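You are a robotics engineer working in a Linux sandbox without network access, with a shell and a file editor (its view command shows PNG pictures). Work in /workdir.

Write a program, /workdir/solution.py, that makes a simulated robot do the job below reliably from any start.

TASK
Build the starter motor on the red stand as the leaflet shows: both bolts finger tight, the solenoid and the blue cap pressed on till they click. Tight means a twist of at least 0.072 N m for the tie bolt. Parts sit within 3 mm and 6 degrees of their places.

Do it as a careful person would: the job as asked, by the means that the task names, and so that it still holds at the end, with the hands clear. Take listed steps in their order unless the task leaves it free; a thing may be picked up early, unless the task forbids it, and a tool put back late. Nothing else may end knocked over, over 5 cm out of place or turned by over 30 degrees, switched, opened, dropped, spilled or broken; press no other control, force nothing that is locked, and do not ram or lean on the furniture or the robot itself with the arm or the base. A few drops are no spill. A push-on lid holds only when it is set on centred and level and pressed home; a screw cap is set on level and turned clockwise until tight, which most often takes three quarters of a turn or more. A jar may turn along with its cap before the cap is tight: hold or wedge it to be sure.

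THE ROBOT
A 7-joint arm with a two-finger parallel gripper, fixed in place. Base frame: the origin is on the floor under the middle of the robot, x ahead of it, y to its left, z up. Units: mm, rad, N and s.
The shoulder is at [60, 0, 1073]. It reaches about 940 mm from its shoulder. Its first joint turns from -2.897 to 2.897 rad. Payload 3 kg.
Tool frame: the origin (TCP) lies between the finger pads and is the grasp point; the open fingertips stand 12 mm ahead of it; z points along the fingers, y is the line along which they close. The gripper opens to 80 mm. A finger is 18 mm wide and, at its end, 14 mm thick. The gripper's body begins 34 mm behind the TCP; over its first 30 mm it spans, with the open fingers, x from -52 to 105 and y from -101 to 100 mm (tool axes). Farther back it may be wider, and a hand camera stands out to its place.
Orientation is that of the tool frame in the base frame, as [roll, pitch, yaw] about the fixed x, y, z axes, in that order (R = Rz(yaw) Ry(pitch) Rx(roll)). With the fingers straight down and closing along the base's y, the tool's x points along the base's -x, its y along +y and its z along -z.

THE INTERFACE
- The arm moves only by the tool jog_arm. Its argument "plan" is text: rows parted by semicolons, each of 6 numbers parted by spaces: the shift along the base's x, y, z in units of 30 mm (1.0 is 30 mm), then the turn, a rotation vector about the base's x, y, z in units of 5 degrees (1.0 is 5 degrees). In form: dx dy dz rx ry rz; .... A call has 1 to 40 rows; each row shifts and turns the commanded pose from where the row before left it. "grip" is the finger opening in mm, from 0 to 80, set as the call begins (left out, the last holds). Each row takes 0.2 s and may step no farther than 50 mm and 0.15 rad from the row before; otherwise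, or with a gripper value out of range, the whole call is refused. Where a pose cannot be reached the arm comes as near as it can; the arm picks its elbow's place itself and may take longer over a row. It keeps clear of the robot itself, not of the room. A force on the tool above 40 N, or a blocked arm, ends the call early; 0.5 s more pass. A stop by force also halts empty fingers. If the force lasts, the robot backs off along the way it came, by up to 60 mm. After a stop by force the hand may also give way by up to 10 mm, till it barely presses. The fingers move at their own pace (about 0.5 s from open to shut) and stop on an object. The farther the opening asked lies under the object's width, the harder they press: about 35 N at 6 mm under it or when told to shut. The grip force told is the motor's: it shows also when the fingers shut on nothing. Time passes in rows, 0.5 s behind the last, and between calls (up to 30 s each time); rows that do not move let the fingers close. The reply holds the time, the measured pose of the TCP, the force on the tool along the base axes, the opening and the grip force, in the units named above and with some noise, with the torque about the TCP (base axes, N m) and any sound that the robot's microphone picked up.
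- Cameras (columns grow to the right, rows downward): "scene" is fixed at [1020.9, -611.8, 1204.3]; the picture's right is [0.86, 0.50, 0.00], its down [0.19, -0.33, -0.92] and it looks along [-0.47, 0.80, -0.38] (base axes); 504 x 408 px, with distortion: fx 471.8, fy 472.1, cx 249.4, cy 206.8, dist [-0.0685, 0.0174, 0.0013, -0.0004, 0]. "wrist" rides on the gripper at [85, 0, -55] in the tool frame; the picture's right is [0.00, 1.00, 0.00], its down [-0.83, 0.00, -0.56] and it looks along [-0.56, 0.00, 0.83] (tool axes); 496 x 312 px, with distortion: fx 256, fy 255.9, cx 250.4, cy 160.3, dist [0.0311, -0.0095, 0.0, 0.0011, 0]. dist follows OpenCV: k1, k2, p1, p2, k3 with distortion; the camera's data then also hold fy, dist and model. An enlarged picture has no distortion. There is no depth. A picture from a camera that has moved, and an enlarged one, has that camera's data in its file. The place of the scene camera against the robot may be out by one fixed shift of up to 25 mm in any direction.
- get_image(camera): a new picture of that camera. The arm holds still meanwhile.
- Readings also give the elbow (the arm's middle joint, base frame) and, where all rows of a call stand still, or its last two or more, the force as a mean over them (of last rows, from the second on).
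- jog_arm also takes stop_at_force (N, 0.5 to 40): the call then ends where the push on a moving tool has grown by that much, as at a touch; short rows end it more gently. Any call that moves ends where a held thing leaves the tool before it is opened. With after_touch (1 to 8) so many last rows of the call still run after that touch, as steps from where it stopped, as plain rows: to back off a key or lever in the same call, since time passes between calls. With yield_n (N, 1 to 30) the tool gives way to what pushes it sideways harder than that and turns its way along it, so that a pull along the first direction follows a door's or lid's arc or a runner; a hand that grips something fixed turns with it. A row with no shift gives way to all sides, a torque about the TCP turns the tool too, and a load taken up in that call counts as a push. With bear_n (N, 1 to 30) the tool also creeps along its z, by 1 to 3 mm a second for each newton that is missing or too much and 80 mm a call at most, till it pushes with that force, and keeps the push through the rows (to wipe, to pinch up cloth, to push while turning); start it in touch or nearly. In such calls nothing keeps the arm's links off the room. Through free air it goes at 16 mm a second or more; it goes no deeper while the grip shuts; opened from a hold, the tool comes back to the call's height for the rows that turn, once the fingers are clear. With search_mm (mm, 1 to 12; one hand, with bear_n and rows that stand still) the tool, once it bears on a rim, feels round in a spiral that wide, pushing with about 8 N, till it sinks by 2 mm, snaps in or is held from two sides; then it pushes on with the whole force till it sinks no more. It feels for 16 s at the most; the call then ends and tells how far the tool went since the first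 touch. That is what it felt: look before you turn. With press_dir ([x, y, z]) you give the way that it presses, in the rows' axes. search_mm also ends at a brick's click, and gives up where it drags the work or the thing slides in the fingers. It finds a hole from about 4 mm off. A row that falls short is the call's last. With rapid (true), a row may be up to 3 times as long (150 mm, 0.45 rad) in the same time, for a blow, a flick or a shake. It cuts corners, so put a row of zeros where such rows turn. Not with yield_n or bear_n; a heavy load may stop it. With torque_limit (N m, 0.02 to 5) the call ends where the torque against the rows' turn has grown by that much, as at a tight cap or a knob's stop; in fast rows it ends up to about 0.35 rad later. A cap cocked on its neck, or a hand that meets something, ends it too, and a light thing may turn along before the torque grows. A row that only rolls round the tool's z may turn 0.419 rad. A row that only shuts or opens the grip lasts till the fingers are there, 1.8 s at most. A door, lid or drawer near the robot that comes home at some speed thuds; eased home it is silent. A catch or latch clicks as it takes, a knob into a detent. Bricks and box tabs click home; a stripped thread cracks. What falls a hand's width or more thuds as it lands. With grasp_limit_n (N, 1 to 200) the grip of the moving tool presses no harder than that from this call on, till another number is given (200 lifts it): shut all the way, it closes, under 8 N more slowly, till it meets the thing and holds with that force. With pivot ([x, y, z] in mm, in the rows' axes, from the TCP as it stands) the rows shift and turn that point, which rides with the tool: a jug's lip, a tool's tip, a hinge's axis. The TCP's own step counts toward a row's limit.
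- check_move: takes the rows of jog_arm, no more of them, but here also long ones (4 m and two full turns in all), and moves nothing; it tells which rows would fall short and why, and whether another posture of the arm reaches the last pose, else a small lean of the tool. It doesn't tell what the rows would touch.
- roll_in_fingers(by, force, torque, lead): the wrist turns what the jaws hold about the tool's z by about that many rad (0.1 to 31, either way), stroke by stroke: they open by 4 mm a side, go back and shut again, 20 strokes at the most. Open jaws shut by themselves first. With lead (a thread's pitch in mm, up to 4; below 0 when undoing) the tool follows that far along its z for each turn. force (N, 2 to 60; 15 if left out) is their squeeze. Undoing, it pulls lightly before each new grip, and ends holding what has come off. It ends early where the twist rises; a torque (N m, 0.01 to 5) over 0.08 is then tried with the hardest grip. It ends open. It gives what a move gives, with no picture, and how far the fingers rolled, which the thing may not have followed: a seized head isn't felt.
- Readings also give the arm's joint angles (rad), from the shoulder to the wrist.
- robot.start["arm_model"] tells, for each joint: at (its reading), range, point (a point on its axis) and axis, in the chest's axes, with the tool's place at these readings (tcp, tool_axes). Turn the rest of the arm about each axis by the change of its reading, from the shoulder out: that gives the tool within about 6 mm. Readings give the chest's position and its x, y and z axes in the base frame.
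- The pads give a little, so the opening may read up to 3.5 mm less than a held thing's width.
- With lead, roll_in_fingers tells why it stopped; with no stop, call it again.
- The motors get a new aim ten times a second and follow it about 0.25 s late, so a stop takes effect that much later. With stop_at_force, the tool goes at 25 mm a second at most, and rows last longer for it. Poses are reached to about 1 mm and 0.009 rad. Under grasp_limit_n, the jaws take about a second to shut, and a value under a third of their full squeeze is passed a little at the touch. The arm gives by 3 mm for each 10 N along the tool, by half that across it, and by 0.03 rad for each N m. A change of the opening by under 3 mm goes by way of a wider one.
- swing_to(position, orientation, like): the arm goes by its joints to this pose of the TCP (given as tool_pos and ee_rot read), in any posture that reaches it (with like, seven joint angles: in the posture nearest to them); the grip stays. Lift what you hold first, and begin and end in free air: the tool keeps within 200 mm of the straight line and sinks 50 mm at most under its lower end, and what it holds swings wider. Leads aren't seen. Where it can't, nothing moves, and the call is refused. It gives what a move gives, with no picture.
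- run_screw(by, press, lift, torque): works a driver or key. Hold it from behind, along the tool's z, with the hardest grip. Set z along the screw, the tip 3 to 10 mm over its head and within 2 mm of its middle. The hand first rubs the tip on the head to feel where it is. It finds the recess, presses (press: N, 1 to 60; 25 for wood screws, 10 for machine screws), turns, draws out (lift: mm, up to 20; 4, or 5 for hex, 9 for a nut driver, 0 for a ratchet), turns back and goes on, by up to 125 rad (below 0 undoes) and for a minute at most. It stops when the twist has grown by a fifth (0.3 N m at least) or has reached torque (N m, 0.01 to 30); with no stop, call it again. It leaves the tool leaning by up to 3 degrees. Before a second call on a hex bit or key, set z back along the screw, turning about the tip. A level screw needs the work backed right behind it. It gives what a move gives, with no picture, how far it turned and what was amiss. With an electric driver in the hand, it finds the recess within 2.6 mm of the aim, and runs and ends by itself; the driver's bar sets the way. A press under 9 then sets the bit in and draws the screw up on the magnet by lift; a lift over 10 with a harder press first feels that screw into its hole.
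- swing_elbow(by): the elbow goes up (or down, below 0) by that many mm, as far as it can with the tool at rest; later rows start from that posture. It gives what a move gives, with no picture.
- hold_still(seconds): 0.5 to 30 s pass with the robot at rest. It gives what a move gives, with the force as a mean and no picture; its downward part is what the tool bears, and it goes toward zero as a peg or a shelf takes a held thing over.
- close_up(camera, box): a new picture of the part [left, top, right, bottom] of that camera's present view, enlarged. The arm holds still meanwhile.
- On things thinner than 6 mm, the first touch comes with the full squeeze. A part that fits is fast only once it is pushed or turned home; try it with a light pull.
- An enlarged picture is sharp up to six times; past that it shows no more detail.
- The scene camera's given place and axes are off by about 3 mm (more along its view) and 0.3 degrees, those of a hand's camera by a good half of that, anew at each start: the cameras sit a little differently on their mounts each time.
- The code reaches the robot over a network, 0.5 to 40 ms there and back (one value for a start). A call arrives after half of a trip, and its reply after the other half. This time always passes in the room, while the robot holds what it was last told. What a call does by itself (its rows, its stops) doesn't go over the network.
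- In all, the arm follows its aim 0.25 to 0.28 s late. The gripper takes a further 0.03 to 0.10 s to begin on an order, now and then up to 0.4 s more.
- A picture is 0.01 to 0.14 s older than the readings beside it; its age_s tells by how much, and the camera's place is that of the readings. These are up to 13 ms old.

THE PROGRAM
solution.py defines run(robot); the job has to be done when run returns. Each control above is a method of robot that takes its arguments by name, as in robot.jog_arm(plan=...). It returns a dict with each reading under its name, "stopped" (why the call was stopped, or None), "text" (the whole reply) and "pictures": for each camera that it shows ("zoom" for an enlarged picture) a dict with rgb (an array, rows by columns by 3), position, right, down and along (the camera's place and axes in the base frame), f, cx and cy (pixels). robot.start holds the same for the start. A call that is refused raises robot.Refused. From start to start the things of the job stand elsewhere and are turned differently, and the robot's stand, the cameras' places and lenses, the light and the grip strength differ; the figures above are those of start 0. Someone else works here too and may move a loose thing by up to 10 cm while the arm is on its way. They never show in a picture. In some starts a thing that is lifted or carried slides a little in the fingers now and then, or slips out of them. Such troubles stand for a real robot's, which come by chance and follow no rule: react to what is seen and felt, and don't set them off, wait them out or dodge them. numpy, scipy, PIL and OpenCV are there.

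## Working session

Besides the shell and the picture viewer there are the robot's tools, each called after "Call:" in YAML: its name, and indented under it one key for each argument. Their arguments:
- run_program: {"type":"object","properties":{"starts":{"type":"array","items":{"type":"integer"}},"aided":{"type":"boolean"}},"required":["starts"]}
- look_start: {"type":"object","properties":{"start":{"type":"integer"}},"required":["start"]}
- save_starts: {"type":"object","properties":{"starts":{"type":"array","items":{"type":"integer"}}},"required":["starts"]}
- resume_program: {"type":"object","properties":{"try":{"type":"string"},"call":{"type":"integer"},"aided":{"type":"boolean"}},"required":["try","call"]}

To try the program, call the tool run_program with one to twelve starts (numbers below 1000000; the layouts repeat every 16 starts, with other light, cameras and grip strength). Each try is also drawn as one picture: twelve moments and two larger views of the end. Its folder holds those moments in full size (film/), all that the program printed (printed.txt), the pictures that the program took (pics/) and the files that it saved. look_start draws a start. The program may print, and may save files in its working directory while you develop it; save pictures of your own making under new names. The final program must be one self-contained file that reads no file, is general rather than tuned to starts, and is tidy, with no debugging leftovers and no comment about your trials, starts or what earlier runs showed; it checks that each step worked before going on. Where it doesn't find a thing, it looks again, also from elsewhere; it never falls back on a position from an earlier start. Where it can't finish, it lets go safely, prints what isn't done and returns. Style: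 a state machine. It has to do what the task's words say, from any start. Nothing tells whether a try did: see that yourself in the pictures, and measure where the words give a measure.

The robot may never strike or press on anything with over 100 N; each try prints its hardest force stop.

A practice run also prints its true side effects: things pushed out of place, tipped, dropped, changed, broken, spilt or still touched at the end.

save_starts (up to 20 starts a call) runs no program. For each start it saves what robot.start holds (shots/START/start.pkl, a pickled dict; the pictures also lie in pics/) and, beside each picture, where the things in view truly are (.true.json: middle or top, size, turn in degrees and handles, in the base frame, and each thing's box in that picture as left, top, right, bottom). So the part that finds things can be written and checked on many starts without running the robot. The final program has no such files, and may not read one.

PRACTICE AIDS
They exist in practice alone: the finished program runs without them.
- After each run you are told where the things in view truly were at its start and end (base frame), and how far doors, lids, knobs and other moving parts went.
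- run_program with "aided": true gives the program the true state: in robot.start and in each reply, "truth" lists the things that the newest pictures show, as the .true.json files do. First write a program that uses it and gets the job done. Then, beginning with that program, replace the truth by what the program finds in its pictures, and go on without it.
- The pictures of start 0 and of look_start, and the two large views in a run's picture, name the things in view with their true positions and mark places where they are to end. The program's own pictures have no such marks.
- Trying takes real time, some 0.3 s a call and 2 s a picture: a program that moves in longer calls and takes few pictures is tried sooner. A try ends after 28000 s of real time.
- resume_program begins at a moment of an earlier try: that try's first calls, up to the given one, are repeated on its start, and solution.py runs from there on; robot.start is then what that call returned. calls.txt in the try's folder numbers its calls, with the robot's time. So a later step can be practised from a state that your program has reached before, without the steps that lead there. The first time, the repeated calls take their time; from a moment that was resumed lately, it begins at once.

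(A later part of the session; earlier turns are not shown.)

```bash
cd /workdir && cat src/f_plan.py
```

```text
# ---------------------------------------------------------------------------- planning

# The hand's body, the box on its back, the camera, the camera's stalk, the wrist, its handle and its plug.
HAND_POINTS = box_points([box(-19, 19, -101, 101, -100, -34), box(-25, 25, -85, 85, -100, -38),
                          box(-52, -21, -19, 19, -100, -56), box(74, 118, -16, 16, -95, -52),
                          box(21, 74, -7, 7, -105, -72), box(-45, 45, -35, 25, -200, -105),
                          box(-35, 35, -92, 45, -170, -105), box(-20, 20, 0, 105, -125, -100)], 9)
FOREARM_POINTS = np.array([
    *[(x, y, z) for x, z, _ in circle(52, 0) for y in range(-50, 131, 20)],
    *[(x, y, z) for x in range(20, 300, 20) for y in np.linspace(-55, 135 - x / 4, 9) for z in (-55, 55)]])
AWKWARD = 30    # an errand's cost above which a detour is worth a thought


@cache
def finger_points(opening):
    return box_points(finger_boxes(opening), 4)


def arm_points(hand):
    return np.vstack([apply(hand, HAND_POINTS), apply(posture(hand)[0], FOREARM_POINTS)])


def headroom(relief, hand, points, margin):
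    """How far the hand could sink before the arm, or these points in its frame, come too near to a thing."""
    return min(relief.gap(apply(hand, np.vstack([points, HAND_POINTS])), margin).min(),
               relief.gap(apply(posture(hand)[0], FOREARM_POINTS), 50).min() + 30)


def lean_cost(lean):
    return lean / 16 + (lean / 35) ** 2


def finger_cost(relief, hand, opening):
    return relief.nearness(apply(hand, finger_points(opening)), 0, 5) / 2


def arm_cost(relief, hand):
    """How awkward this pose of the hand is; infinite if it is out of reach or touches something."""
    for points in (HAND_POINTS[::23], HAND_POINTS):
        body = apply(hand, points)
        cost = 2 * relief.nearness(body, 2, 16)
        if cost == np.inf or body[:, 2].min() < relief.floor + 4 or norm(apply(hand, (0, 0, -207)) - SHOULDER) > 805:
            return np.inf
    wrist, room = posture(hand)
    cost += 2 * relief.nearness(apply(wrist, FOREARM_POINTS), 7, 50) if room > 0 else np.inf
    aside = heading_of(hand) - bearing_of(hand[:3, 3])
    return cost + max(0, 25 - room) / 10 + lean_cost(180 - lean_of(hand)) + ((aside - 20) / 80) ** 2


@dataclass
class Grip:
    cost: float
    band: Band
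    hand: np.ndarray    # its pose in the part's frame


@cache
def grips_on(kind, standing):
    """The ways in which the fingers can hold a part, closing along its y."""
    found = []
    offsets = (0,) if standing else (0, -3, 3, -5, 5, -6, 6, -7, 7, -8, 8)
    for band in kind.bands[:1 if standing else None]:
        for tilt, share, offset in itertools.product(range(-150, 151, 5), (0, 0.5, 1), offsets):
            corner = 9 * abs(turn('y', tilt)[0]).sum()
            height = band.low + share * (band.high - band.low - 4) + corner
            hand = shift(offset, 0, height) @ attitude(0, tilt) @ shift(z=-PAD_MIDDLE)
            axis = apply(inv(hand), [(0, 0, z) for z in np.arange(band.low, band.high, 0.5)])
            contact = (abs(axis - (0, 0, PAD_MIDDLE)) < 9).all(1).sum() / 2
            around = apply(hand, np.vstack([HAND_POINTS, finger_points(band.width + 1)]))
            if contact >= 3 and min(solid.distance(around).min() for solid in kind.solids) > 0:
                x, _, z = inv(hand)[:3, 3] - CAMERA_PLACE
                foot_in_view = abs(np.degrees(np.arctan2(-x, z)) - CAMERA_SQUINT) < 30
                cost = 20 / contact + 2 * share + tilt % 2 + abs(offset) / 3 + 8 * (not foot_in_view)
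                found.append(Grip(cost, band, hand))
    return found


def skews_for(part):
    """The ways in which the hand may be askew as it shuts on a part, each with its cost."""
    rolls = (0, -6, 6, -12, 12) if part.stands and not part.kind.rests_at else (0,)
    asides = (0, -24, 24) if part.stands and part.kind.height < 15 else (0,)
    return [(abs(roll) + abs(aside) / 3, shift(y=aside) @ turn('x', roll)) for roll in rolls for aside in asides]


@dataclass
class Errand:
    """A plan to take a part and to set it down or, with no band to grip, to rake it along."""
    cost: float = np.inf
    part: Thing = None
    band: Band = None
    grip: np.ndarray = None     # the hand's pose in the part's frame
    skew: np.ndarray = None     # from there, the hand's pose as it takes the part
    opening: float = 0          # of the fingers as they come down
    place: np.ndarray = None    # the part's pose at the end
    final: bool = False         # whether that is on the motor
    drags: bool = False         # whether a stroke bears on top of the part, or pushes it from behind


def cheapest(errands):
    return min(errands, key=lambda errand: errand.cost)


def plan_errand(relief, part, places, final=False):
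    """The grip that serves best both for taking a part and for setting it at one of the places."""
    kind, known = part.kind, {}

    def placing_cost(hand, band):
        key = band.width, *hand.round(2).flat
        if key not in known:
            hand = shift(z=band.drop * final) @ hand
            known[key] = arm_cost(relief, hand) + finger_cost(relief, hand, band.width + 6) + final * (band.drop / 7) ** 2
        return known[key]

    if lean_of(part.pose) > 172:
        headings = [(0, heading) for heading in range(45, 405, 90 if kind is BRUSHES else 45)]
    elif not part.stands:
        headings = [(abs(roll) / 4, part.uphill + side + roll) for side in (0, 180) for roll in (0, -10, 10, -25, 25)]
    elif kind.flats:
        headings = [(0, flat + side) for flat in kind.flats for side in (-90, 90)]
    else:
        headings = [(4 * bool(heading % 15), heading) for heading in range(0, 360, 5)]
    options, skews = [], skews_for(part)
    for grip, (odd, heading) in itertools.product(grips_on(kind, part.stands), headings):
        hand = turn('z', heading) @ grip.hand
        if (lean := 180 - lean_of(part.pose @ hand)) < 62:
            options += [(grip.cost + odd + cost, lean_cost(lean), grip.band, hand, skew) for cost, skew in skews]
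    best = Errand()
    for cost, leaning, band, hand, skew in sorted(options, key=lambda option: sum(option[:2])):
        if 2 * (cost + leaning) > best.cost:
            break
        taking = part.pose @ hand @ skew
        cost += 20 * sum(norm(rotation_between(taking, balked)) < 0.2 for balked in part.balked)
        if (cost := cost + arm_cost(relief, taking)) < best.cost:
            width = band.width + 2 * abs(skew[1, 3])
            cost, opening = min((cost + finger_cost(relief, taking, width + play) + 12 / play, min(width + play, 80))
                                for play in (14, 6))
            for place in places if cost < best.cost else ():
                if (total := cost + placing_cost(place @ hand, band)) < best.cost:
                    best = Errand(total, part, band, hand, skew, opening, place, final)
    return best


def plan_fitting(bench, part, step):
    seat = bench.stand @ shift(*step.seat) @ shift(z=step.proud)
    seats = [seat @ turn('z', yaw) for yaw in range(0, 360, step.kind.period if step.kind.keyed else 15)]
    return plan_errand(bench.relief(part), part, seats, final=True)


def parking_attitudes(part):
    """How a part may be put down, the best first: its pose over the origin and the ways it may face."""
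    kind, lean = part.kind, lean_of(part.pose)
    lying = min(kind.rests, key=lambda rest: abs(lean_of(rest) - 80))
    if lean < 40 or lean < 120 and kind not in (CARRIER, ARMATURE, BOLT):
        yield np.eye(4), range(0, 360, 30)
    if lean > 8 and kind.height > kind.radius:
        yield lying, (120, 135, 150)
        yield lying, range(0, 360, 45)
    if lean > 120:      # let go at a slant, it tips over by itself
        for slant, height in ((95, 0), (95, 15)) if kind is CARRIER else ((70, 20), (62, 45)):
            sunk = Thing(kind, turn('y', slant)).skin()[:, 2].min()
            yield shift(z=height - sunk) @ turn('y', slant), range(0, 360, 45)


def plan_parking(bench, part):
    """An errand that leaves a part where, and so that, it is easier to take."""
    relief, spots, best = bench.relief(part), bench.free_spots(part, 3), Errand()
    if part.kind is ARMATURE and lean_of(part.pose) < 40:
        spots = [apply(bench.block, (*SPARE_HOLE, ARMATURE.rests_at))]
    spins = range(0, 360, 45) if lean_of(part.pose) > 172 else (part.uphill,)
    for rest, yaws in parking_attitudes(part):
        places = [shift(*spot) @ turn('z', bearing_of(spot) + yaw) @ rest @ turn('z', 180 - spin)
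                  for spot, yaw, spin in itertools.product(spots, yaws, spins) if norm((spot - part.middle)[:2]) > 20]
        best = cheapest([best, plan_errand(relief, part, places)])
        if best.cost < AWKWARD or part.stands:
            break
    return replace(best, cost=best.cost + AWKWARD - 5 + 15 * part.parked)


def plan_stroke(bench, part):
    """A stroke of the shut fingertips that brings a part farther into the open."""
    relief, with_part, skin = bench.relief(part), bench.relief(), part.skin()
    floor, lies = skin[:, 2].min(), 45 < lean_of(part.pose) < 120
    frame = turn('z', np.degrees(np.arctan2(part.pose[1, 2], part.pose[0, 2])))
    attitudes = [attitude(heading, tilt) @ turn('x', roll) for heading, tilt, roll in
                 itertools.product(range(0, 360, 15), (0, -15, 15, -30, 30, -45), (0, -10, 10))]
    best = Errand()
    for angle in (0, 20, 90, 160, 180, 200, 270, 340) if lies else range(0, 360, 30):
        direction, drags = (frame @ turn('z', angle))[:3, 0], lies and angle % 180 != 90
        lengths = itertools.takewhile(lambda length: relief.gap(skin + length * direction, 0).min() > -3,
                                      range(20, 170, 10))
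        cost, length = min(((bench.crowding(relief, part.middle + length * direction) + length / 20, length)
                            for length in lengths), default=(np.inf, 0))
        if cost > bench.crowding(relief, part.middle):
            continue
        if drags:
            spots = apply(part.pose, [(0, 0, share * part.kind.height) for share in (0.2, 0.5, 0.8)])
            spots = [spot - (0, 0, with_part.gap(spot, 0) - 2) for spot in spots if (spot - part.middle) @ direction > -1]
        else:
            behind = part.middle + (((skin - part.middle) @ direction).min() - 19) * direction
            spots = [np.r_[behind[:2], floor + height] for height in (2, 8, 16) if floor + height < part.top - 2]
        for spot, hand in itertools.product(spots, attitudes):
            tips = apply(hand, finger_points(0))
            hand = shift(*spot - tips[tips[:, 2] < tips[:, 2].min() + 1].mean(0)) @ hand
            total = cost + with_part.nearness(apply(hand, finger_points(0)), 0, 1) / 10
            for share in np.linspace(0, 1, 5):
                if total < best.cost:
                    on_way = shift(*share * length * direction) @ hand
                    total += (arm_cost(relief, on_way) + finger_cost(relief, on_way, 0)) / 15
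            if total < best.cost:
                best = Errand(total, part, grip=inv(part.pose) @ hand, skew=np.eye(4),
                              place=shift(*length * direction) @ part.pose, drags=drags)
    return best


def plan_moving(bench, parts, step):
    """The errand that fits one of the parts or, where that is awkward, parks it."""
    errands = [plan_fitting(bench, part, step) for part in parts]
    if cheapest(errands).cost > AWKWARD:
        errands += [plan_parking(bench, part) for part in parts]
    return cheapest(errands)


def plan_step(bench, step):
    """The next errand of a step. It may be to clear another part out of the way."""
    parts = [thing for thing in bench.loose if thing.kind is step.kind]
    errand, cleared = plan_moving(bench, parts, step), copy.copy(bench)
    if errand.cost > 2 * AWKWARD:
        others = [thing for thing in bench.loose if thing.kind not in (BOLT, step.kind) and thing.top > parts[0].middle[2]
                  and norm((thing.middle - parts[0].middle)[:2]) < 50 + thing.top - bench.height]
        for group in (*itertools.combinations(others, 1), others) if others else ():
            cleared.loose = [thing for thing in bench.loose if thing not in group]
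            if plan_moving(cleared, parts, step).cost < errand.cost - AWKWARD:
                if (clearing := cheapest(plan_parking(bench, other) for other in group)).part:
                    return clearing
    return errand if errand.part else cheapest(plan_stroke(bench, part) for part in parts)


def walled_in(bench):
    """The loose parts that the motor, once it has grown, would keep the arm from."""
    later = copy.copy(bench)
    later.loose, later.fitted = list(bench.loose), list(bench.fitted)
    for step in LEAFLET[len(bench.fitted):]:
        for part in [thing for thing in later.loose if thing.kind is step.kind]:
            behind = apply(inv(bench.stand), part.middle)[1] > 0 and not part.kind.rests_at
            if behind and len(later.fitted) > 7 and plan_fitting(later, part, step).cost > AWKWARD:
                yield part
            later.loose.remove(part)
        later.fitted.append(Thing(step.kind, bench.stand @ shift(*step.seat)))


def plan_view(bench, thing, heading, distance):
    """A pose of the hand, as near to this heading as may be, from which the camera sees a thing."""
    relief, target = bench.relief(), thing.neck[:3, 3] if thing.stands else thing.middle
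    rim = circle(0.6 * thing.kind.radius, thing.top + 1) + (*target[:2], 0)
    options = sorted((abs(aside) / 30 + abs(slant - 22) / 10 + farther / 25, aside, slant, farther)
                     for aside in range(-180, 180, 20) for slant in range(-18, 53, 10) for farther in (0, 50, 110, 180))
    best = np.inf, None
    for cost, aside, slant, farther in options:
        if cost > best[0]:
            break
        view = viewpoint(target, heading + aside, slant, distance + farther)
        if reach_left(view) > 8 and headroom(relief, view, finger_points(80), 12) > 5:
            rays = np.linspace(rim, apply(view, CAMERA_PLACE), 80)
            cost += 12 * (relief.gap(rays, 0) < 0).any(0).mean()
            best = min(best, (cost, view), key=lambda option: option[0])
    return best[1]


def at_height(pose, z):
    return shift(z=z - pose[2, 3]) @ pose


def lowest_heights(relief, track, points, margin):
    """For each pose of the hand: the TCP's least height at which the arm and these points keep the margin."""
    return np.array([hand[2, 3] - headroom(relief, hand, points, margin) for hand in track])


def high_route(bench, start, goal):
    """The corners of a way for the empty hand: up, over everything, and down."""
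    points = np.vstack([finger_points(0), finger_points(80)])[::5]
    level = lowest_heights(bench.relief(), [start, *rows_along((start, goal), 10)], points, 12).max() + 8
    if norm((goal - start)[:2, 3]) > 90:
        level = max(level, bench.height + 130)
    return [at_height(end, level) for end in (start, goal) if end[2, 3] < level] + [goal]


def low_route(bench, start, goal, part, held):
    """The rows of a way to above the goal on which a carried part, should it fall, comes to least harm."""
    relief, load = bench.relief(part), Thing(part.kind, held).skin()
    points = np.vstack([finger_points(part.kind.bands[0].width)[::5], load])
    first, way = coordinates(start), coordinates(goal) - coordinates(start)
    across = np.r_[way[1], -way[0], 0, 0, 0, 0] / max(norm(way[:2]), 150)
    routes = []
    for aside, share in [(0, 0.5), *itertools.product((-160, -100, -50, 50, 100, 160), (0.15, 0.5, 0.9))]:
        track = [start, *rows_along((start, hand_at(first + share * way + aside * across), goal), 10)]
        heights = ndimage.maximum_filter1d(lowest_heights(relief, track, points, 7), 5) + 9
        heights[-1] = max(heights[-1], goal[2, 3])
        hurdles, count = ndimage.label([relief.covers(apply(hand, load), 12) for hand in track])
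        for hurdle in range(1, count + 1):
            heights[hurdles == hurdle] = heights[hurdles == hurdle].max()
        route = [at_height(hand, z) for hand, z in zip(track, heights)]
        strays = (min(apply(inv(bench.stand), hand[:3, 3])[1] for hand in route[len(route) // 4:]) < -190
                  or min(map(reach_left, route[::3])) < -2)
        routes.append((strays, (heights - start[2, 3] + 25 + 150 * (hurdles > 0)).sum(), route))
    route = min(routes, key=lambda option: option[:2])[2]
    return [row for leg in ((start, route[0]), route) for row in rows_along(leg, 22)]
```

```bash
cd /workdir && sed -n 1,290p src/g_job.py
```

```text
# ---------------------------------------------------------------------------- the job

def polar(bearing, radius, z):
    return apply(shift(*SHOULDER[:2]) @ turn('z', bearing), (radius, 0, z))


@dataclass(eq=False)
class Outlook:
    """A view of the bench from above."""
    hand: np.ndarray
    target: np.ndarray
    picture: Picture = None


def outlooks_over(bench, turned):
    """Views that cover the bench: a sweep from the robot's side, and one from over the far parts."""
    bearings = bearing_of(bench.stand[:3, 3]) + turned + np.arange(84, -85, -14)
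    for sweep, aside, slant, middle, radii in ((bearings, 0, 14, 590, (410, 600, 820)),
                                               (bearings[::-1] + 7, 180, 0, 760, (660, 860))):
        for bearing in sweep:
            hand = viewpoint(polar(bearing, middle, bench.height), bearing + aside, slant, 465, 0)
            for target in (polar(bearing, radius, bench.height) for radius in radii):
                (x, y, _), (hand_x, _, _) = apply(inv(bench.stand), [target, hand[:3, 3]])
                if abs(x - 60) < 640 and abs(y) < 350 and hand_x > -470:
                    yield Outlook(hand, target)


class Trouble(Exception):
    """The job cannot go on."""


class Bump(Exception):
    """The arm met something on its way."""


class Job:
    """The state machine. Each state is a method that returns the next state."""

    def __init__(self, robot):
        self.robot = robot
        self.arm = Arm(robot)
        self.camera = HandCamera(robot, self.arm)
        self.steps = list(LEAFLET)
        self.tries = Counter()
        self.bench = self.errand = None
        self.held = None        # the part's pose in the hand
        self.source = None      # and where it was taken from
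        self.views = []         # pictures of the part that is about to be taken
        self.outlooks = []      # the bench as it looked at first
        self.unsearched = []    # those outlooks from which a lost part has not been sought yet
        self.strays = []        # where and how it may lie
        self.doubts = []        # what is done but could not be confirmed
        self.trouble = None     # why the job was given up

    def run(self, state):
        while state:
            try:
                state = state()
            except Bump:
                state = self.draw_back
            except (Trouble, self.robot.Refused) as trouble:
                state = None if state == self.let_go else self.let_go if self.trouble else self.put_back
                self.trouble = self.trouble or trouble
        self.report()

    def report(self):
        if self.steps:
            print(f'Stopped at the {self.step.kind.name}: {self.trouble}.')
            print('Not done:', ', '.join(step.kind.name for step in self.steps))
        else:
            print('The starter motor is built.')
        for doubt in self.doubts:
            print('Not confirmed:', doubt)

    # ------------------------------------------------------------------------ helpers

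    @property
    def step(self):
        return self.steps[0]

    @property
    def part(self):
        return self.errand.part

    @property
    def seat(self):
        return self.bench.stand @ shift(*self.step.seat)

    def pin_offset(self):
        """How far the pin for a planet gear stands from its proper place."""
        if not self.errand.final or self.step.kind is not PLANET:
            return np.zeros(3)
        pins = apply(self.bench.fitted[1].pose, [(*pin, 54) for pin in PINS])
        return min(pins - self.seat[:3, 3], key=norm)

    def sunk(self, pose):
        """How far the part has to rise from this pose to come out of its hole."""
        return max(0, -self.bench.relief(self.part).gap(pose[:3, 3], 0)) * (lean_of(pose) < 20)

    def destination(self):
        """The hand's pose at which the part is let go, and how far above that it begins to engage."""
        errand = self.errand
        drop, entry = errand.band.drop, self.part.kind.entry - self.step.proud
        if not errand.final:
            drop, entry = 0, self.sunk(errand.place)
        return shift(*self.pin_offset() + (0, 0, drop)) @ errand.place @ inv(self.held), entry - drop

    def above_part(self, hand, gap):
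        """This pose of the hand, raised till the fingers are that far above the part."""
        return shift(z=self.part.top + gap - apply(hand, finger_points(self.errand.opening))[:, 2].min()) @ hand

    def holds(self):
        return self.arm.opening > 1.5

    def clicked(self):
        return 'snap' in self.arm.sounds or 'click' in self.arm.sounds

    def again(self, state, why, most):
        self.tries[why] += 1
        if self.tries[why] > most:
            raise Trouble(why)
        return state

    def travel(self, goal, opening):
        """Takes the empty hand to the goal. The fingers move only once they are clear."""
        arm, route, gently = self.arm, high_route(self.bench, self.arm.aim, goal), {}
        if len(route) > 1 and route[0][2, 3] > arm.aim[2, 3] and abs(opening - arm.opening) > 1:
            arm.move(route.pop(0))
        if len(route) > 1 and norm((route[-2] - goal)[:2]) < 0.01 and self.bench.is_tight_for(goal):
            if arm.move(*route[:-1], grip=float(opening)):
                raise Bump
            arm.raise_elbow()
            route, gently = [goal], {'step': 5, 'stop_at_force': 8}
        if arm.move(*route, grip=float(opening), **gently):
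            raise Bump

    def look_at(self, thing, heading, distance, margin=8):
        """A picture of a thing, from as near to this side and distance as the arm allows."""
        view = plan_view(self.bench, thing, heading, distance)
        if view is None:
            raise Trouble(f'there is no view of the {thing.kind.name}')
        self.travel(view, 80)
        return self.shoot(thing, margin)

    def shoot(self, thing, margin=8):
        """A picture of a thing that knows what else may hide it."""
        picture = self.camera.shoot(thing.bounds(margin))
        picture.screens += self.bench.solids_near(thing.middle, 130, thing.pose)
        return picture

    def look_out(self, outlook):
        if norm((outlook.hand - self.arm.aim)[:3, 3]) > 5:
            self.travel(outlook.hand, 80)
        return self.camera.shoot(outlook.target, 2.5)

    def two_views(self, thing, margin=8):
        """Pictures of a thing under the hand: one from here and one from farther round."""
        distance = 130 + thing.kind.height - thing.kind.bands[0].low
        return [self.shoot(thing, margin), self.look_at(thing, heading_of(self.arm.aim) + 50, distance, margin)]

    def sits_right(self):
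        kind, off = self.part.kind, inv(self.seat) @ self.part.pose
        turned = abs(wrap(yaw_of(off), kind.period)) if kind.keyed else 0
        return norm(off[:2, 3]) < 2.5 and off[2, 3] < self.step.proud + 1.6 and max(turned, lean_of(off)) < 3.5

    def carrier_swing(self, pictures):
        """Sees where the planet gears have pushed their carrier. Returns how far they have turned it."""
        bench, (carrier, *gears) = self.bench, self.bench.fitted[1:]
        for thing in (carrier, *gears):
            for picture in pictures:
                picture.screens[1:] = bench.solids_near(thing.middle, 130, thing.pose)
            thing.pose = refit(pictures, thing.kind, thing.pose).pose
        x, y, _ = bench.stand[:3, :3].T @ np.transpose([gear.middle - carrier.middle for gear in (*gears, self.part)])
        swing = wrap(np.degrees(np.arctan2(-x, y)), 120).mean()
        if len(gears) == 2:
            carrier.pose[:3, :3] = (bench.stand @ turn('z', swing))[:3, :3]
        return swing

    def bolt_gap(self):
        return (inv(self.seat) @ self.part.pose)[2, 3]

    def straddle(self, bolt):
        """Sets the open fingers plumb around a bolt's head."""
        head, relief = apply(bolt.pose, (0, 0, BOLT.bands[0].low + 12.5)), self.bench.relief(bolt)
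        hands = sorted((shift(*head) @ attitude(yaw_of(bolt.pose) + 30 + 60 * k) for k in range(6)),
                       key=lambda hand: arm_cost(relief, hand) + min(finger_cost(relief, shift(z=4) @ hand, 18), 30))
        for higher, hand in enumerate(hands[:3]):
            self.travel(shift(z=15) @ hand, 18)
            self.arm.move(shift(z=higher) @ hand, step=3, stop_at_force=5)
            short = self.arm.aim[2, 3] - hand[2, 3]
            if short < 2.5 and not self.arm.align(shift(z=short + bool(self.arm.reply['stopped'])) @ hand):
                return
            self.arm.rise(15, step=6)
        raise Trouble("the fingers did not get around a bolt's head")

    def roll(self, bolt, turns, torque):
        """Turns a bolt in. Returns whether the twist rose to the torque, and how far the fingers rolled."""
        self.straddle(bolt)
        angle = self.arm.joints[6]
        reply = self.robot.roll_in_fingers(by=float(2 * np.pi * turns), force=20, torque=torque, lead=BOLT_PITCH)
        self.arm.note(reply, disturbed=True)
        self.arm.rise(18, step=6)
        self.arm.roll_to(angle)
        return 'torque asked' in (reply['stopped'] or ''), reply['fingers rolled'] / (2 * np.pi)

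    # ------------------------------------------------------------------------ states: looking around

    def find_stand(self):
        if tries := self.tries['the red stand was not found']:
            bearing = (45, 0, -45)[tries - 1]
            self.arm.move(viewpoint(polar(bearing, 600, BENCH_HEIGHT), bearing, 25, 450), grip=80)
        overviews = [Picture(self.robot.get_image(camera=name)['pictures'][name]) for name in ('scene', 'wrist')]
        for place in itertools.chain(*map(red_patches, overviews)):
            self.arm.move(viewpoint(place, bearing_of(place), 18, 380), grip=80)
            picture = self.camera.shoot(place, 1.7)
            chart = Chart(shift(*place[:2], BENCH_HEIGHT), (-160, 160), (-160, 160))
            scores = chart.circle_scores([picture], [((31, 72), (26, 75), (19.4, 75)), ((23, 72), (15, 75), (11.4, 76))])
            (_, motor), (_, solenoid) = (chart.peaks(score, 1)[0] for score in scores)
            apart = (solenoid - motor)[:2, 3]
            if abs(norm(apart) - SOLENOID_X) < 5:
                self.bench = Bench(motor @ turn('z', np.degrees(np.arctan2(apart[1], apart[0]))))
                return self.calibrate
        return self.again(self.find_stand, 'the red stand was not found', 3)

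    def calibrate(self):
        stand = self.bench.stand
        middle = apply(stand, (20, 0, 65))
        corners = apply(stand, list(itertools.product((-36, 84), (-50, 50), (60, 77))))
        pictures = []
        for aside, slant, distance in ((0, 15, 300), (-80, 25, 200), (0, 50, 280), (0, 60, 170), (0, 10, 150), (80, 25, 200), (165, 15, 200)):
            self.arm.move(viewpoint(middle, bearing_of(middle) + aside, slant, distance))
            pictures.append(self.camera.shoot(corners, 6 if pictures else 1.7))
        stand, self.camera.mount = fit_mount(pictures, STAND, stand)
        self.arm.rise(self.bench.height + 330 - self.arm.aim[2, 3])
        if likeness(pictures, STAND, stand) < 0.58:
            self.camera.mount = np.eye(4)
            return self.again(self.find_stand, 'the housing on the stand was not recognised', 2)
        self.bench = Bench(stand)
        self.bench.wood = np.median(pictures[0].tones.reshape(-1, 3), 0)
        return self.survey

    def survey(self):
        bench = self.bench
        outlooks = list(outlooks_over(bench, 5 * self.tries['parts are missing']))
        for outlook in outlooks:
            outlook.picture = self.look_out(outlook)
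        self.outlooks = self.outlooks or outlooks
        pictures = [outlook.picture for outlook in outlooks]
        if bench.block is None:
            bench.find_block(pictures)
        for picture in pictures:
            picture.screens += bench.fixtures() + [(t.kind.solids, t.pose) for t in bench.loose if t.kind is ARMATURE]
        missing = Counter(step.kind for step in self.steps) - Counter(thing.kind for thing in bench.loose)
        bench.find_things(pictures, list(missing.elements()))
        if not bench.fitted:
            bench.find_clutter(pictures)
        if len(bench.loose) < len(self.steps) and not self.tries['parts are missing']:
            return self.again(self.survey, 'parts are missing', 3)
        return self.choose

    def lose(self):
        """The part may not be where it was thought to be: it fell or rolled, or someone moved it."""
        part, errand, poses = self.part, self.errand, []
        if self.held is not None:
            part.pose, self.held = self.arm.pose @ self.held, None
            self.arm.grip(self.arm.opening + 10)
            self.arm.rise(40, step=8)
            if norm((part.pose - self.source)[:2, 3]) < 10:
                poses = [self.source]
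        elif part.pose is errand.place:
            poses = [errand.place]
        if errand.final and norm((part.middle - self.seat[:3, 3])[:2]) < 30:
            poses += cocked_poses(part.kind, errand.place)
        self.bench.loose.remove(part)
        self.unsearched = sorted(self.outlooks, key=lambda outlook: norm(outlook.target - part.middle))
        self.strays = [Thing(part.kind, pose, 1) for pose in poses]
        return self.again(self.examine, 'the part was lost', 12)

    def scan(self):
        """Looks over one more stretch of the bench for something that was not there at first."""
        stretch, self.unsearched = self.unsearched[:5], self.unsearched[5:]
        self.strays = [stray for outlook in self.outlooks if outlook in stretch
                       for stray in self.bench.find_strays(self.look_out(outlook), outlook.picture, self.part.kind)]
        return self.examine if stretch else self.choose

    def examine(self):
        """Looks closely at what is most likely to be the lost part."""
        if not self.strays or (lead := likeliest(self.strays)).score < 0.13:
            return self.scan
        bench, kind = self.bench, lead.kind
```

```bash
cd /workdir && sed -n 291,560p src/g_job.py
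```

```text
        near = [stray for stray in self.strays if norm((stray.middle - lead.middle)[:2]) < 15 + kind.height / 3]
        self.strays = [stray for stray in self.strays if stray not in near]
        margin = 12 + max(norm(stray.middle - lead.middle) for stray in near)
        bench.loose.append(lead)
        pictures = [self.look_at(lead, bearing_of(lead.middle) + aside, 190 + kind.height / 4, margin)
                    for aside in (-30, 70, 170)[:2 + (kind is BOLT)]]
        bench.loose.remove(lead)
        found = bench.find_bolt(pictures) if kind is BOLT else find_fallen(pictures, kind, [s.pose for s in near])
        if found.score < 0.4 and kind is not BOLT and lead.eye is not None:
            poses = [pose for stray in sorted(near, key=lambda s: -s.score)[:4] for pose in propped_poses(stray)]
            found = likeliest([found, find_fallen(pictures, kind, poses)])
        if found.score < 0.27:
            return self.examine
        self.part.pose, self.part.balked = found.pose, []
        bench.loose.append(self.part)
        if self.errand.final and self.sits_right():
            return self.inspect
        bench.set_down(self.part)
        return self.choose

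    # ------------------------------------------------------------------------ states: taking a part

    def choose(self):
        """Decides which part to move next, how to hold it and where to take it."""
        bench = self.bench
        if self.trouble:
            return self.let_go
        if all(thing.kind is not self.step.kind for thing in bench.loose):
            return self.again(self.survey, 'parts are missing', 3)
        if abs(self.arm.joints[2]) > 75:
            bearing = bearing_of(bench.stand[:3, 3])
            self.travel(shift(*polar(bearing, 480, bench.height + 340)) @ attitude(bearing), 80)
            self.arm.straighten()
        errands = [plan_parking(bench, part) for part in walled_in(bench)] if self.step.kind is RING else []
        self.errand = next((errand for errand in errands if errand.part), None) or plan_step(bench, self.step)
        if not self.errand.part:
            raise Trouble('the hand cannot get at the part')
        return self.again(self.locate if self.errand.band else self.rake, 'the part was tried too often', 16)

    def rake(self):
        """Strokes a part out of a place in which the fingers cannot get around it."""
        arm, part, errand = self.arm, self.part, self.errand
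        hand = part.pose @ errand.grip
        self.travel(self.above_part(hand, 12), 0)
        touched = arm.move(shift(z=-7 * errand.drags) @ hand, step=2, stop_at_force=4)
        if touched and not errand.drags:
            arm.rise(1)
        feel = {'bear_n': 5, 'press_dir': [0, 0, -1]} if touched and errand.drags else {'stop_at_force': 10}
        arm.follow(rows_along((arm.aim, errand.place @ inv(part.pose) @ arm.aim), 4.5), **feel)
        arm.move(self.above_part(arm.aim, 15), step=4)
        part.pose = errand.place
        return self.lose

    def locate(self):
        part, kind, errand = self.part, self.part.kind, self.errand
        distance = 160 + kind.height - kind.bands[0].low * part.stands
        self.views = [self.look_at(part, heading_of(part.pose @ errand.grip), min(distance, 230))]
        self.arm.raise_elbow()
        seen = find_near(self.views, kind, part.pose, 6) if part.stands else part
        if kind in (ARMATURE, BOLT) or lean_of(seen.pose) > 0.01:
            pose = fit(self.views, kind.solids, seen.pose, (2, 2, 0, 0.03, 0.03, 0.05),
                       reaches=(1.5, 1, 0.6, 0.3), about=shift(*seen.neck[:3, 3]))
            seen = Thing(kind, pose, likeness(self.views, kind.solids, pose))
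        if seen.score < 0.27:
            return self.lose
        part.pose = seen.pose
        self.errand = plan_fitting(self.bench, part, self.step) if errand.final else plan_parking(self.bench, part)
        return self.approach if self.errand.part else self.choose

    def approach(self):
        part, kind, errand = self.part, self.part.kind, self.errand
        self.travel(self.above_part(part.pose @ errand.grip @ errand.skew, 15), errand.opening)
        picture = self.shoot(part, 5)
        lean = 0.03 * (lean_of(part.pose) > 0.01)
        pose = fit([*self.views, picture], kind.solids, part.pose, (2, 2, 0.2, lean, lean, 0.05),
                   about=shift(*part.neck[:3, 3]))
        in_sight = len(picture.outline(kind.solids, pose, 1)[0]) > 3 * kind.radius
        if in_sight and likeness([picture], kind.solids, pose) < 0.12:
            return self.again(self.locate, 'the part was not where it had been seen', 4)
        part.pose = pose
        return self.take

    def take(self):
        arm, part, errand = self.arm, self.part, self.errand
        hand = part.pose @ errand.grip @ errand.skew
        arm.align(self.above_part(hand, 5))
        if arm.move(hand, step=3, stop_at_force=5):
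            if arm.pose[2, 3] > hand[2, 3] + 2:
                part.balked.append(hand)
                return self.back_off
            arm.rise(0.5)
        arm.grip(0)
        if not (self.holds() and -5 < arm.opening - errand.band.width < 3):
            return self.back_off
        x, _, z, _, tilt, _ = row_between(np.eye(4), inv(arm.pose) @ hand)
        self.held = twist((x, 0, z, 0, tilt, 0)) @ inv(errand.grip)
        self.source = part.pose
        if (sunk := self.sunk(part.pose)) > 3:
            arm.move(shift(*part.pose[:3, 2] * (sunk + 3)) @ arm.aim, step=6)
        return self.carry

    def back_off(self):
        self.arm.grip(self.errand.opening)
        self.arm.move(self.above_part(self.arm.aim, 15), step=6)
        return self.again(self.locate, 'the part could not be gripped', 5)

    def carry(self):
        arm = self.arm
        home, entry = self.destination()
        goal = shift(z=entry + 8) @ home
        if self.holds():
            rows = low_route(self.bench, arm.aim, goal, self.part, self.held)
            if not arm.follow(rows):
                arm.raise_elbow()
                arm.move(goal, step=10)
            if arm.reply['stopped'] and self.holds():
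                raise Bump
        return self.check_grip if self.holds() else self.lose

    def check_grip(self):
        """Sees how the part lies in the fingers now: it may have turned or slid."""
        part, kind, hand = self.part, self.part.kind, self.arm.pose
        part.pose = hand @ self.held
        pictures = [self.shoot(part, 12)]
        if not self.holds():
            return self.lose
        part.pose = find_in_hand(pictures, part, hand)
        self.held = inv(hand) @ part.pose
        return self.insert

    # ------------------------------------------------------------------------ states: fitting a part

    def insert(self):
        arm, final = self.arm, self.errand.final
        home, entry = self.destination()
        left = entry + 4
        arm.align(shift(z=left) @ home)
        for _ in range(6 * self.holds()):
            heights = [left]
            while heights[-1] > (1.5 if final and self.part.kind is CAN or self.errand.band.drop * final else -5):
                heights.append(heights[-1] - (3 if 6 < heights[-1] < left - 8 else 1))
            touched = arm.follow([shift(z=height - left) @ arm.aim for height in heights[1:]], stop_at_force=8)
            before = left = arm.pose[2, 3] - home[2, 3]
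            if left < 2 or not (touched and final and self.holds()):
                break
            arm.rise(-3.5, step=1.2)    # the chamfers may guide it in
            if arm.pose[2, 3] - home[2, 3] > max(before - 1, 2):
                arm.rise(3, step=3)
                arm.follow([arm.aim] * 4, bear_n=10, search_mm=3, press_dir=[0, 0, -1])
            left = arm.pose[2, 3] - home[2, 3]
            if left < 2 or before - left < 0.7 or norm((arm.pose - home)[:2, 3]) > 3:
                break
        if not self.holds():
            return self.release if left < entry + 4 else self.lose
        if left > 2.5:
            arm.rise(entry + 8 - left, step=5)
            return self.again(self.check_grip, 'the part would not go in', 4)
        return self.release

    def release(self):
        arm, part, errand = self.arm, self.part, self.errand
        if self.pin_offset().any() and self.holds():    # the gear draws its pin to the proper place
            arm.align(at_height(errand.place @ inv(self.held), arm.pose[2, 3] + 1.5), within=0.35)
        part.pose, part.balked, self.held = errand.place, [], None
        arm.grip(errand.band.width + (6 if errand.final and not errand.band.drop else 16))
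        arm.move(self.above_part(arm.aim, 15 + errand.band.drop), step=5)
        if errand.final:
            return self.inspect
        part.parked += 1
        return self.choose if part.stands or self.trouble else self.lose

    def inspect(self):
        part, kind = self.part, BOLT_HEAD if self.part.kind is BOLT else self.part.kind
        pictures = self.two_views(Thing(kind, part.pose), {PLANET: 30, BOLT_HEAD: 16}.get(kind, 8))
        seen = refit(pictures, kind, part.pose)
        if seen.score < 0.3:
            return self.lose
        part.pose = seen.pose
        swung = kind is PLANET and abs(self.carrier_swing(pictures)) > 3.5 and self.steps[1].kind is not PLANET
        if swung or not self.sits_right():
            return self.again(self.locate, 'the part does not sit right', 4)
        return {'screw': self.run_down, 'press': self.press}.get(self.step.fastening, self.tick_off)

    def run_down(self):
        """Screws a bolt in till just short of the bracket, which one tight bolt alone would tip."""
        bolt = self.part
        reached, turns = self.roll(bolt, np.clip((self.bolt_gap() - 0.25) / BOLT_PITCH, 0.1, 4), 0.08)
        pictures = self.two_views(Thing(BOLT_HEAD, bolt.pose), 16)
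        bolt.pose = likeliest(refit(pictures, BOLT_HEAD, shift(z=-sunk) @ bolt.pose, 1)
                              for sunk in np.arange(turns * BOLT_PITCH, -0.5, -1)).pose
        if self.bolt_gap() > (1.2 if reached else 0.6):
            return self.again(self.run_down, 'the bolt does not go in', 7)
        return self.tighten if self.bench.fitted[-1].kind is BOLT else self.tick_off

    def tighten(self):
        """Tightens the two bolts in turn, till neither gives any more."""
        done = self.tries['tighten']
        self.tries['tighten'] += 1
        torque = (0.06, 0.14)[done] if done < 2 else 0.1
        firm = done >= 2
        for bolt in (self.bench.fitted[-1], self.part):
            reached, turns = self.roll(bolt, 0.3 if done == 1 else 0.6, torque)
            firm = firm and reached and turns < 0.05
            picture = self.shoot(Thing(BOLT_HEAD, bolt.pose), 16)
            bolt.pose[:3, :3] = refit([picture], BOLT_HEAD, bolt.pose, 1).pose[:3, :3]
        if not firm and done < 6:
            return self.tighten
        if not firm:
            self.doubts.append('that the tie bolts are tight')
        return self.tick_off

    def press(self):
        """Presses on the part with the shut fingertips till it clicks."""
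        arm, part = self.arm, self.part
        if not self.clicked():
            top, relief = shift(*part.middle[:2], part.top), self.bench.relief(part)
            hand = min((top @ attitude(yaw_of(self.seat) + side, tilt) @ shift(-6 * np.sign(tilt), 0, -12)
                        for side in (0, 180) for tilt in range(-30, 31, 10)), key=lambda hand: arm_cost(relief, hand))
            self.travel(shift(z=8) @ hand, 0)
            if arm.rise(-20, step=1.2, stop_at_force=4):
                arm.rise(-7, step=1.5)
            arm.rise(25, step=5)
        return self.tick_off if self.clicked() else self.again(self.locate, 'the part does not click', 3)

    def tick_off(self):
        self.bench.loose.remove(self.part)
        self.bench.fitted.append(self.part)
        self.steps.pop(0)
        self.tries.clear()
        self.arm.sounds = ''
        return self.choose if self.steps else self.finish

    def finish(self):
        self.arm.rise(80)

    # ------------------------------------------------------------------------ states: giving way

    def draw_back(self):
        """Takes the hand up from whatever it has met, and tries another way."""
        self.again(None, 'the arm met something on its way', 2)
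        self.arm.rise(40, step=8)
        if self.held is not None:
            return self.carry
        if not self.errand:
            return self.survey
        self.part.balked.append(self.part.pose @ self.errand.grip @ self.errand.skew)
        return self.inspect if self.errand.final and self.sits_right() else self.choose

    def put_back(self):
        """Sets out to leave what the hand holds where it was taken from."""
        if self.held is None:
            return self.let_go
        self.errand = replace(self.errand, place=self.source, final=False)
        return self.carry

    def let_go(self):
        self.arm.grip(self.arm.opening + 10)
        self.arm.rise(max(BENCH_HEIGHT + 330 - self.arm.aim[2, 3], 10), step=10)


def run(robot):
    job = Job(robot)
    job.run(job.find_stand)
```

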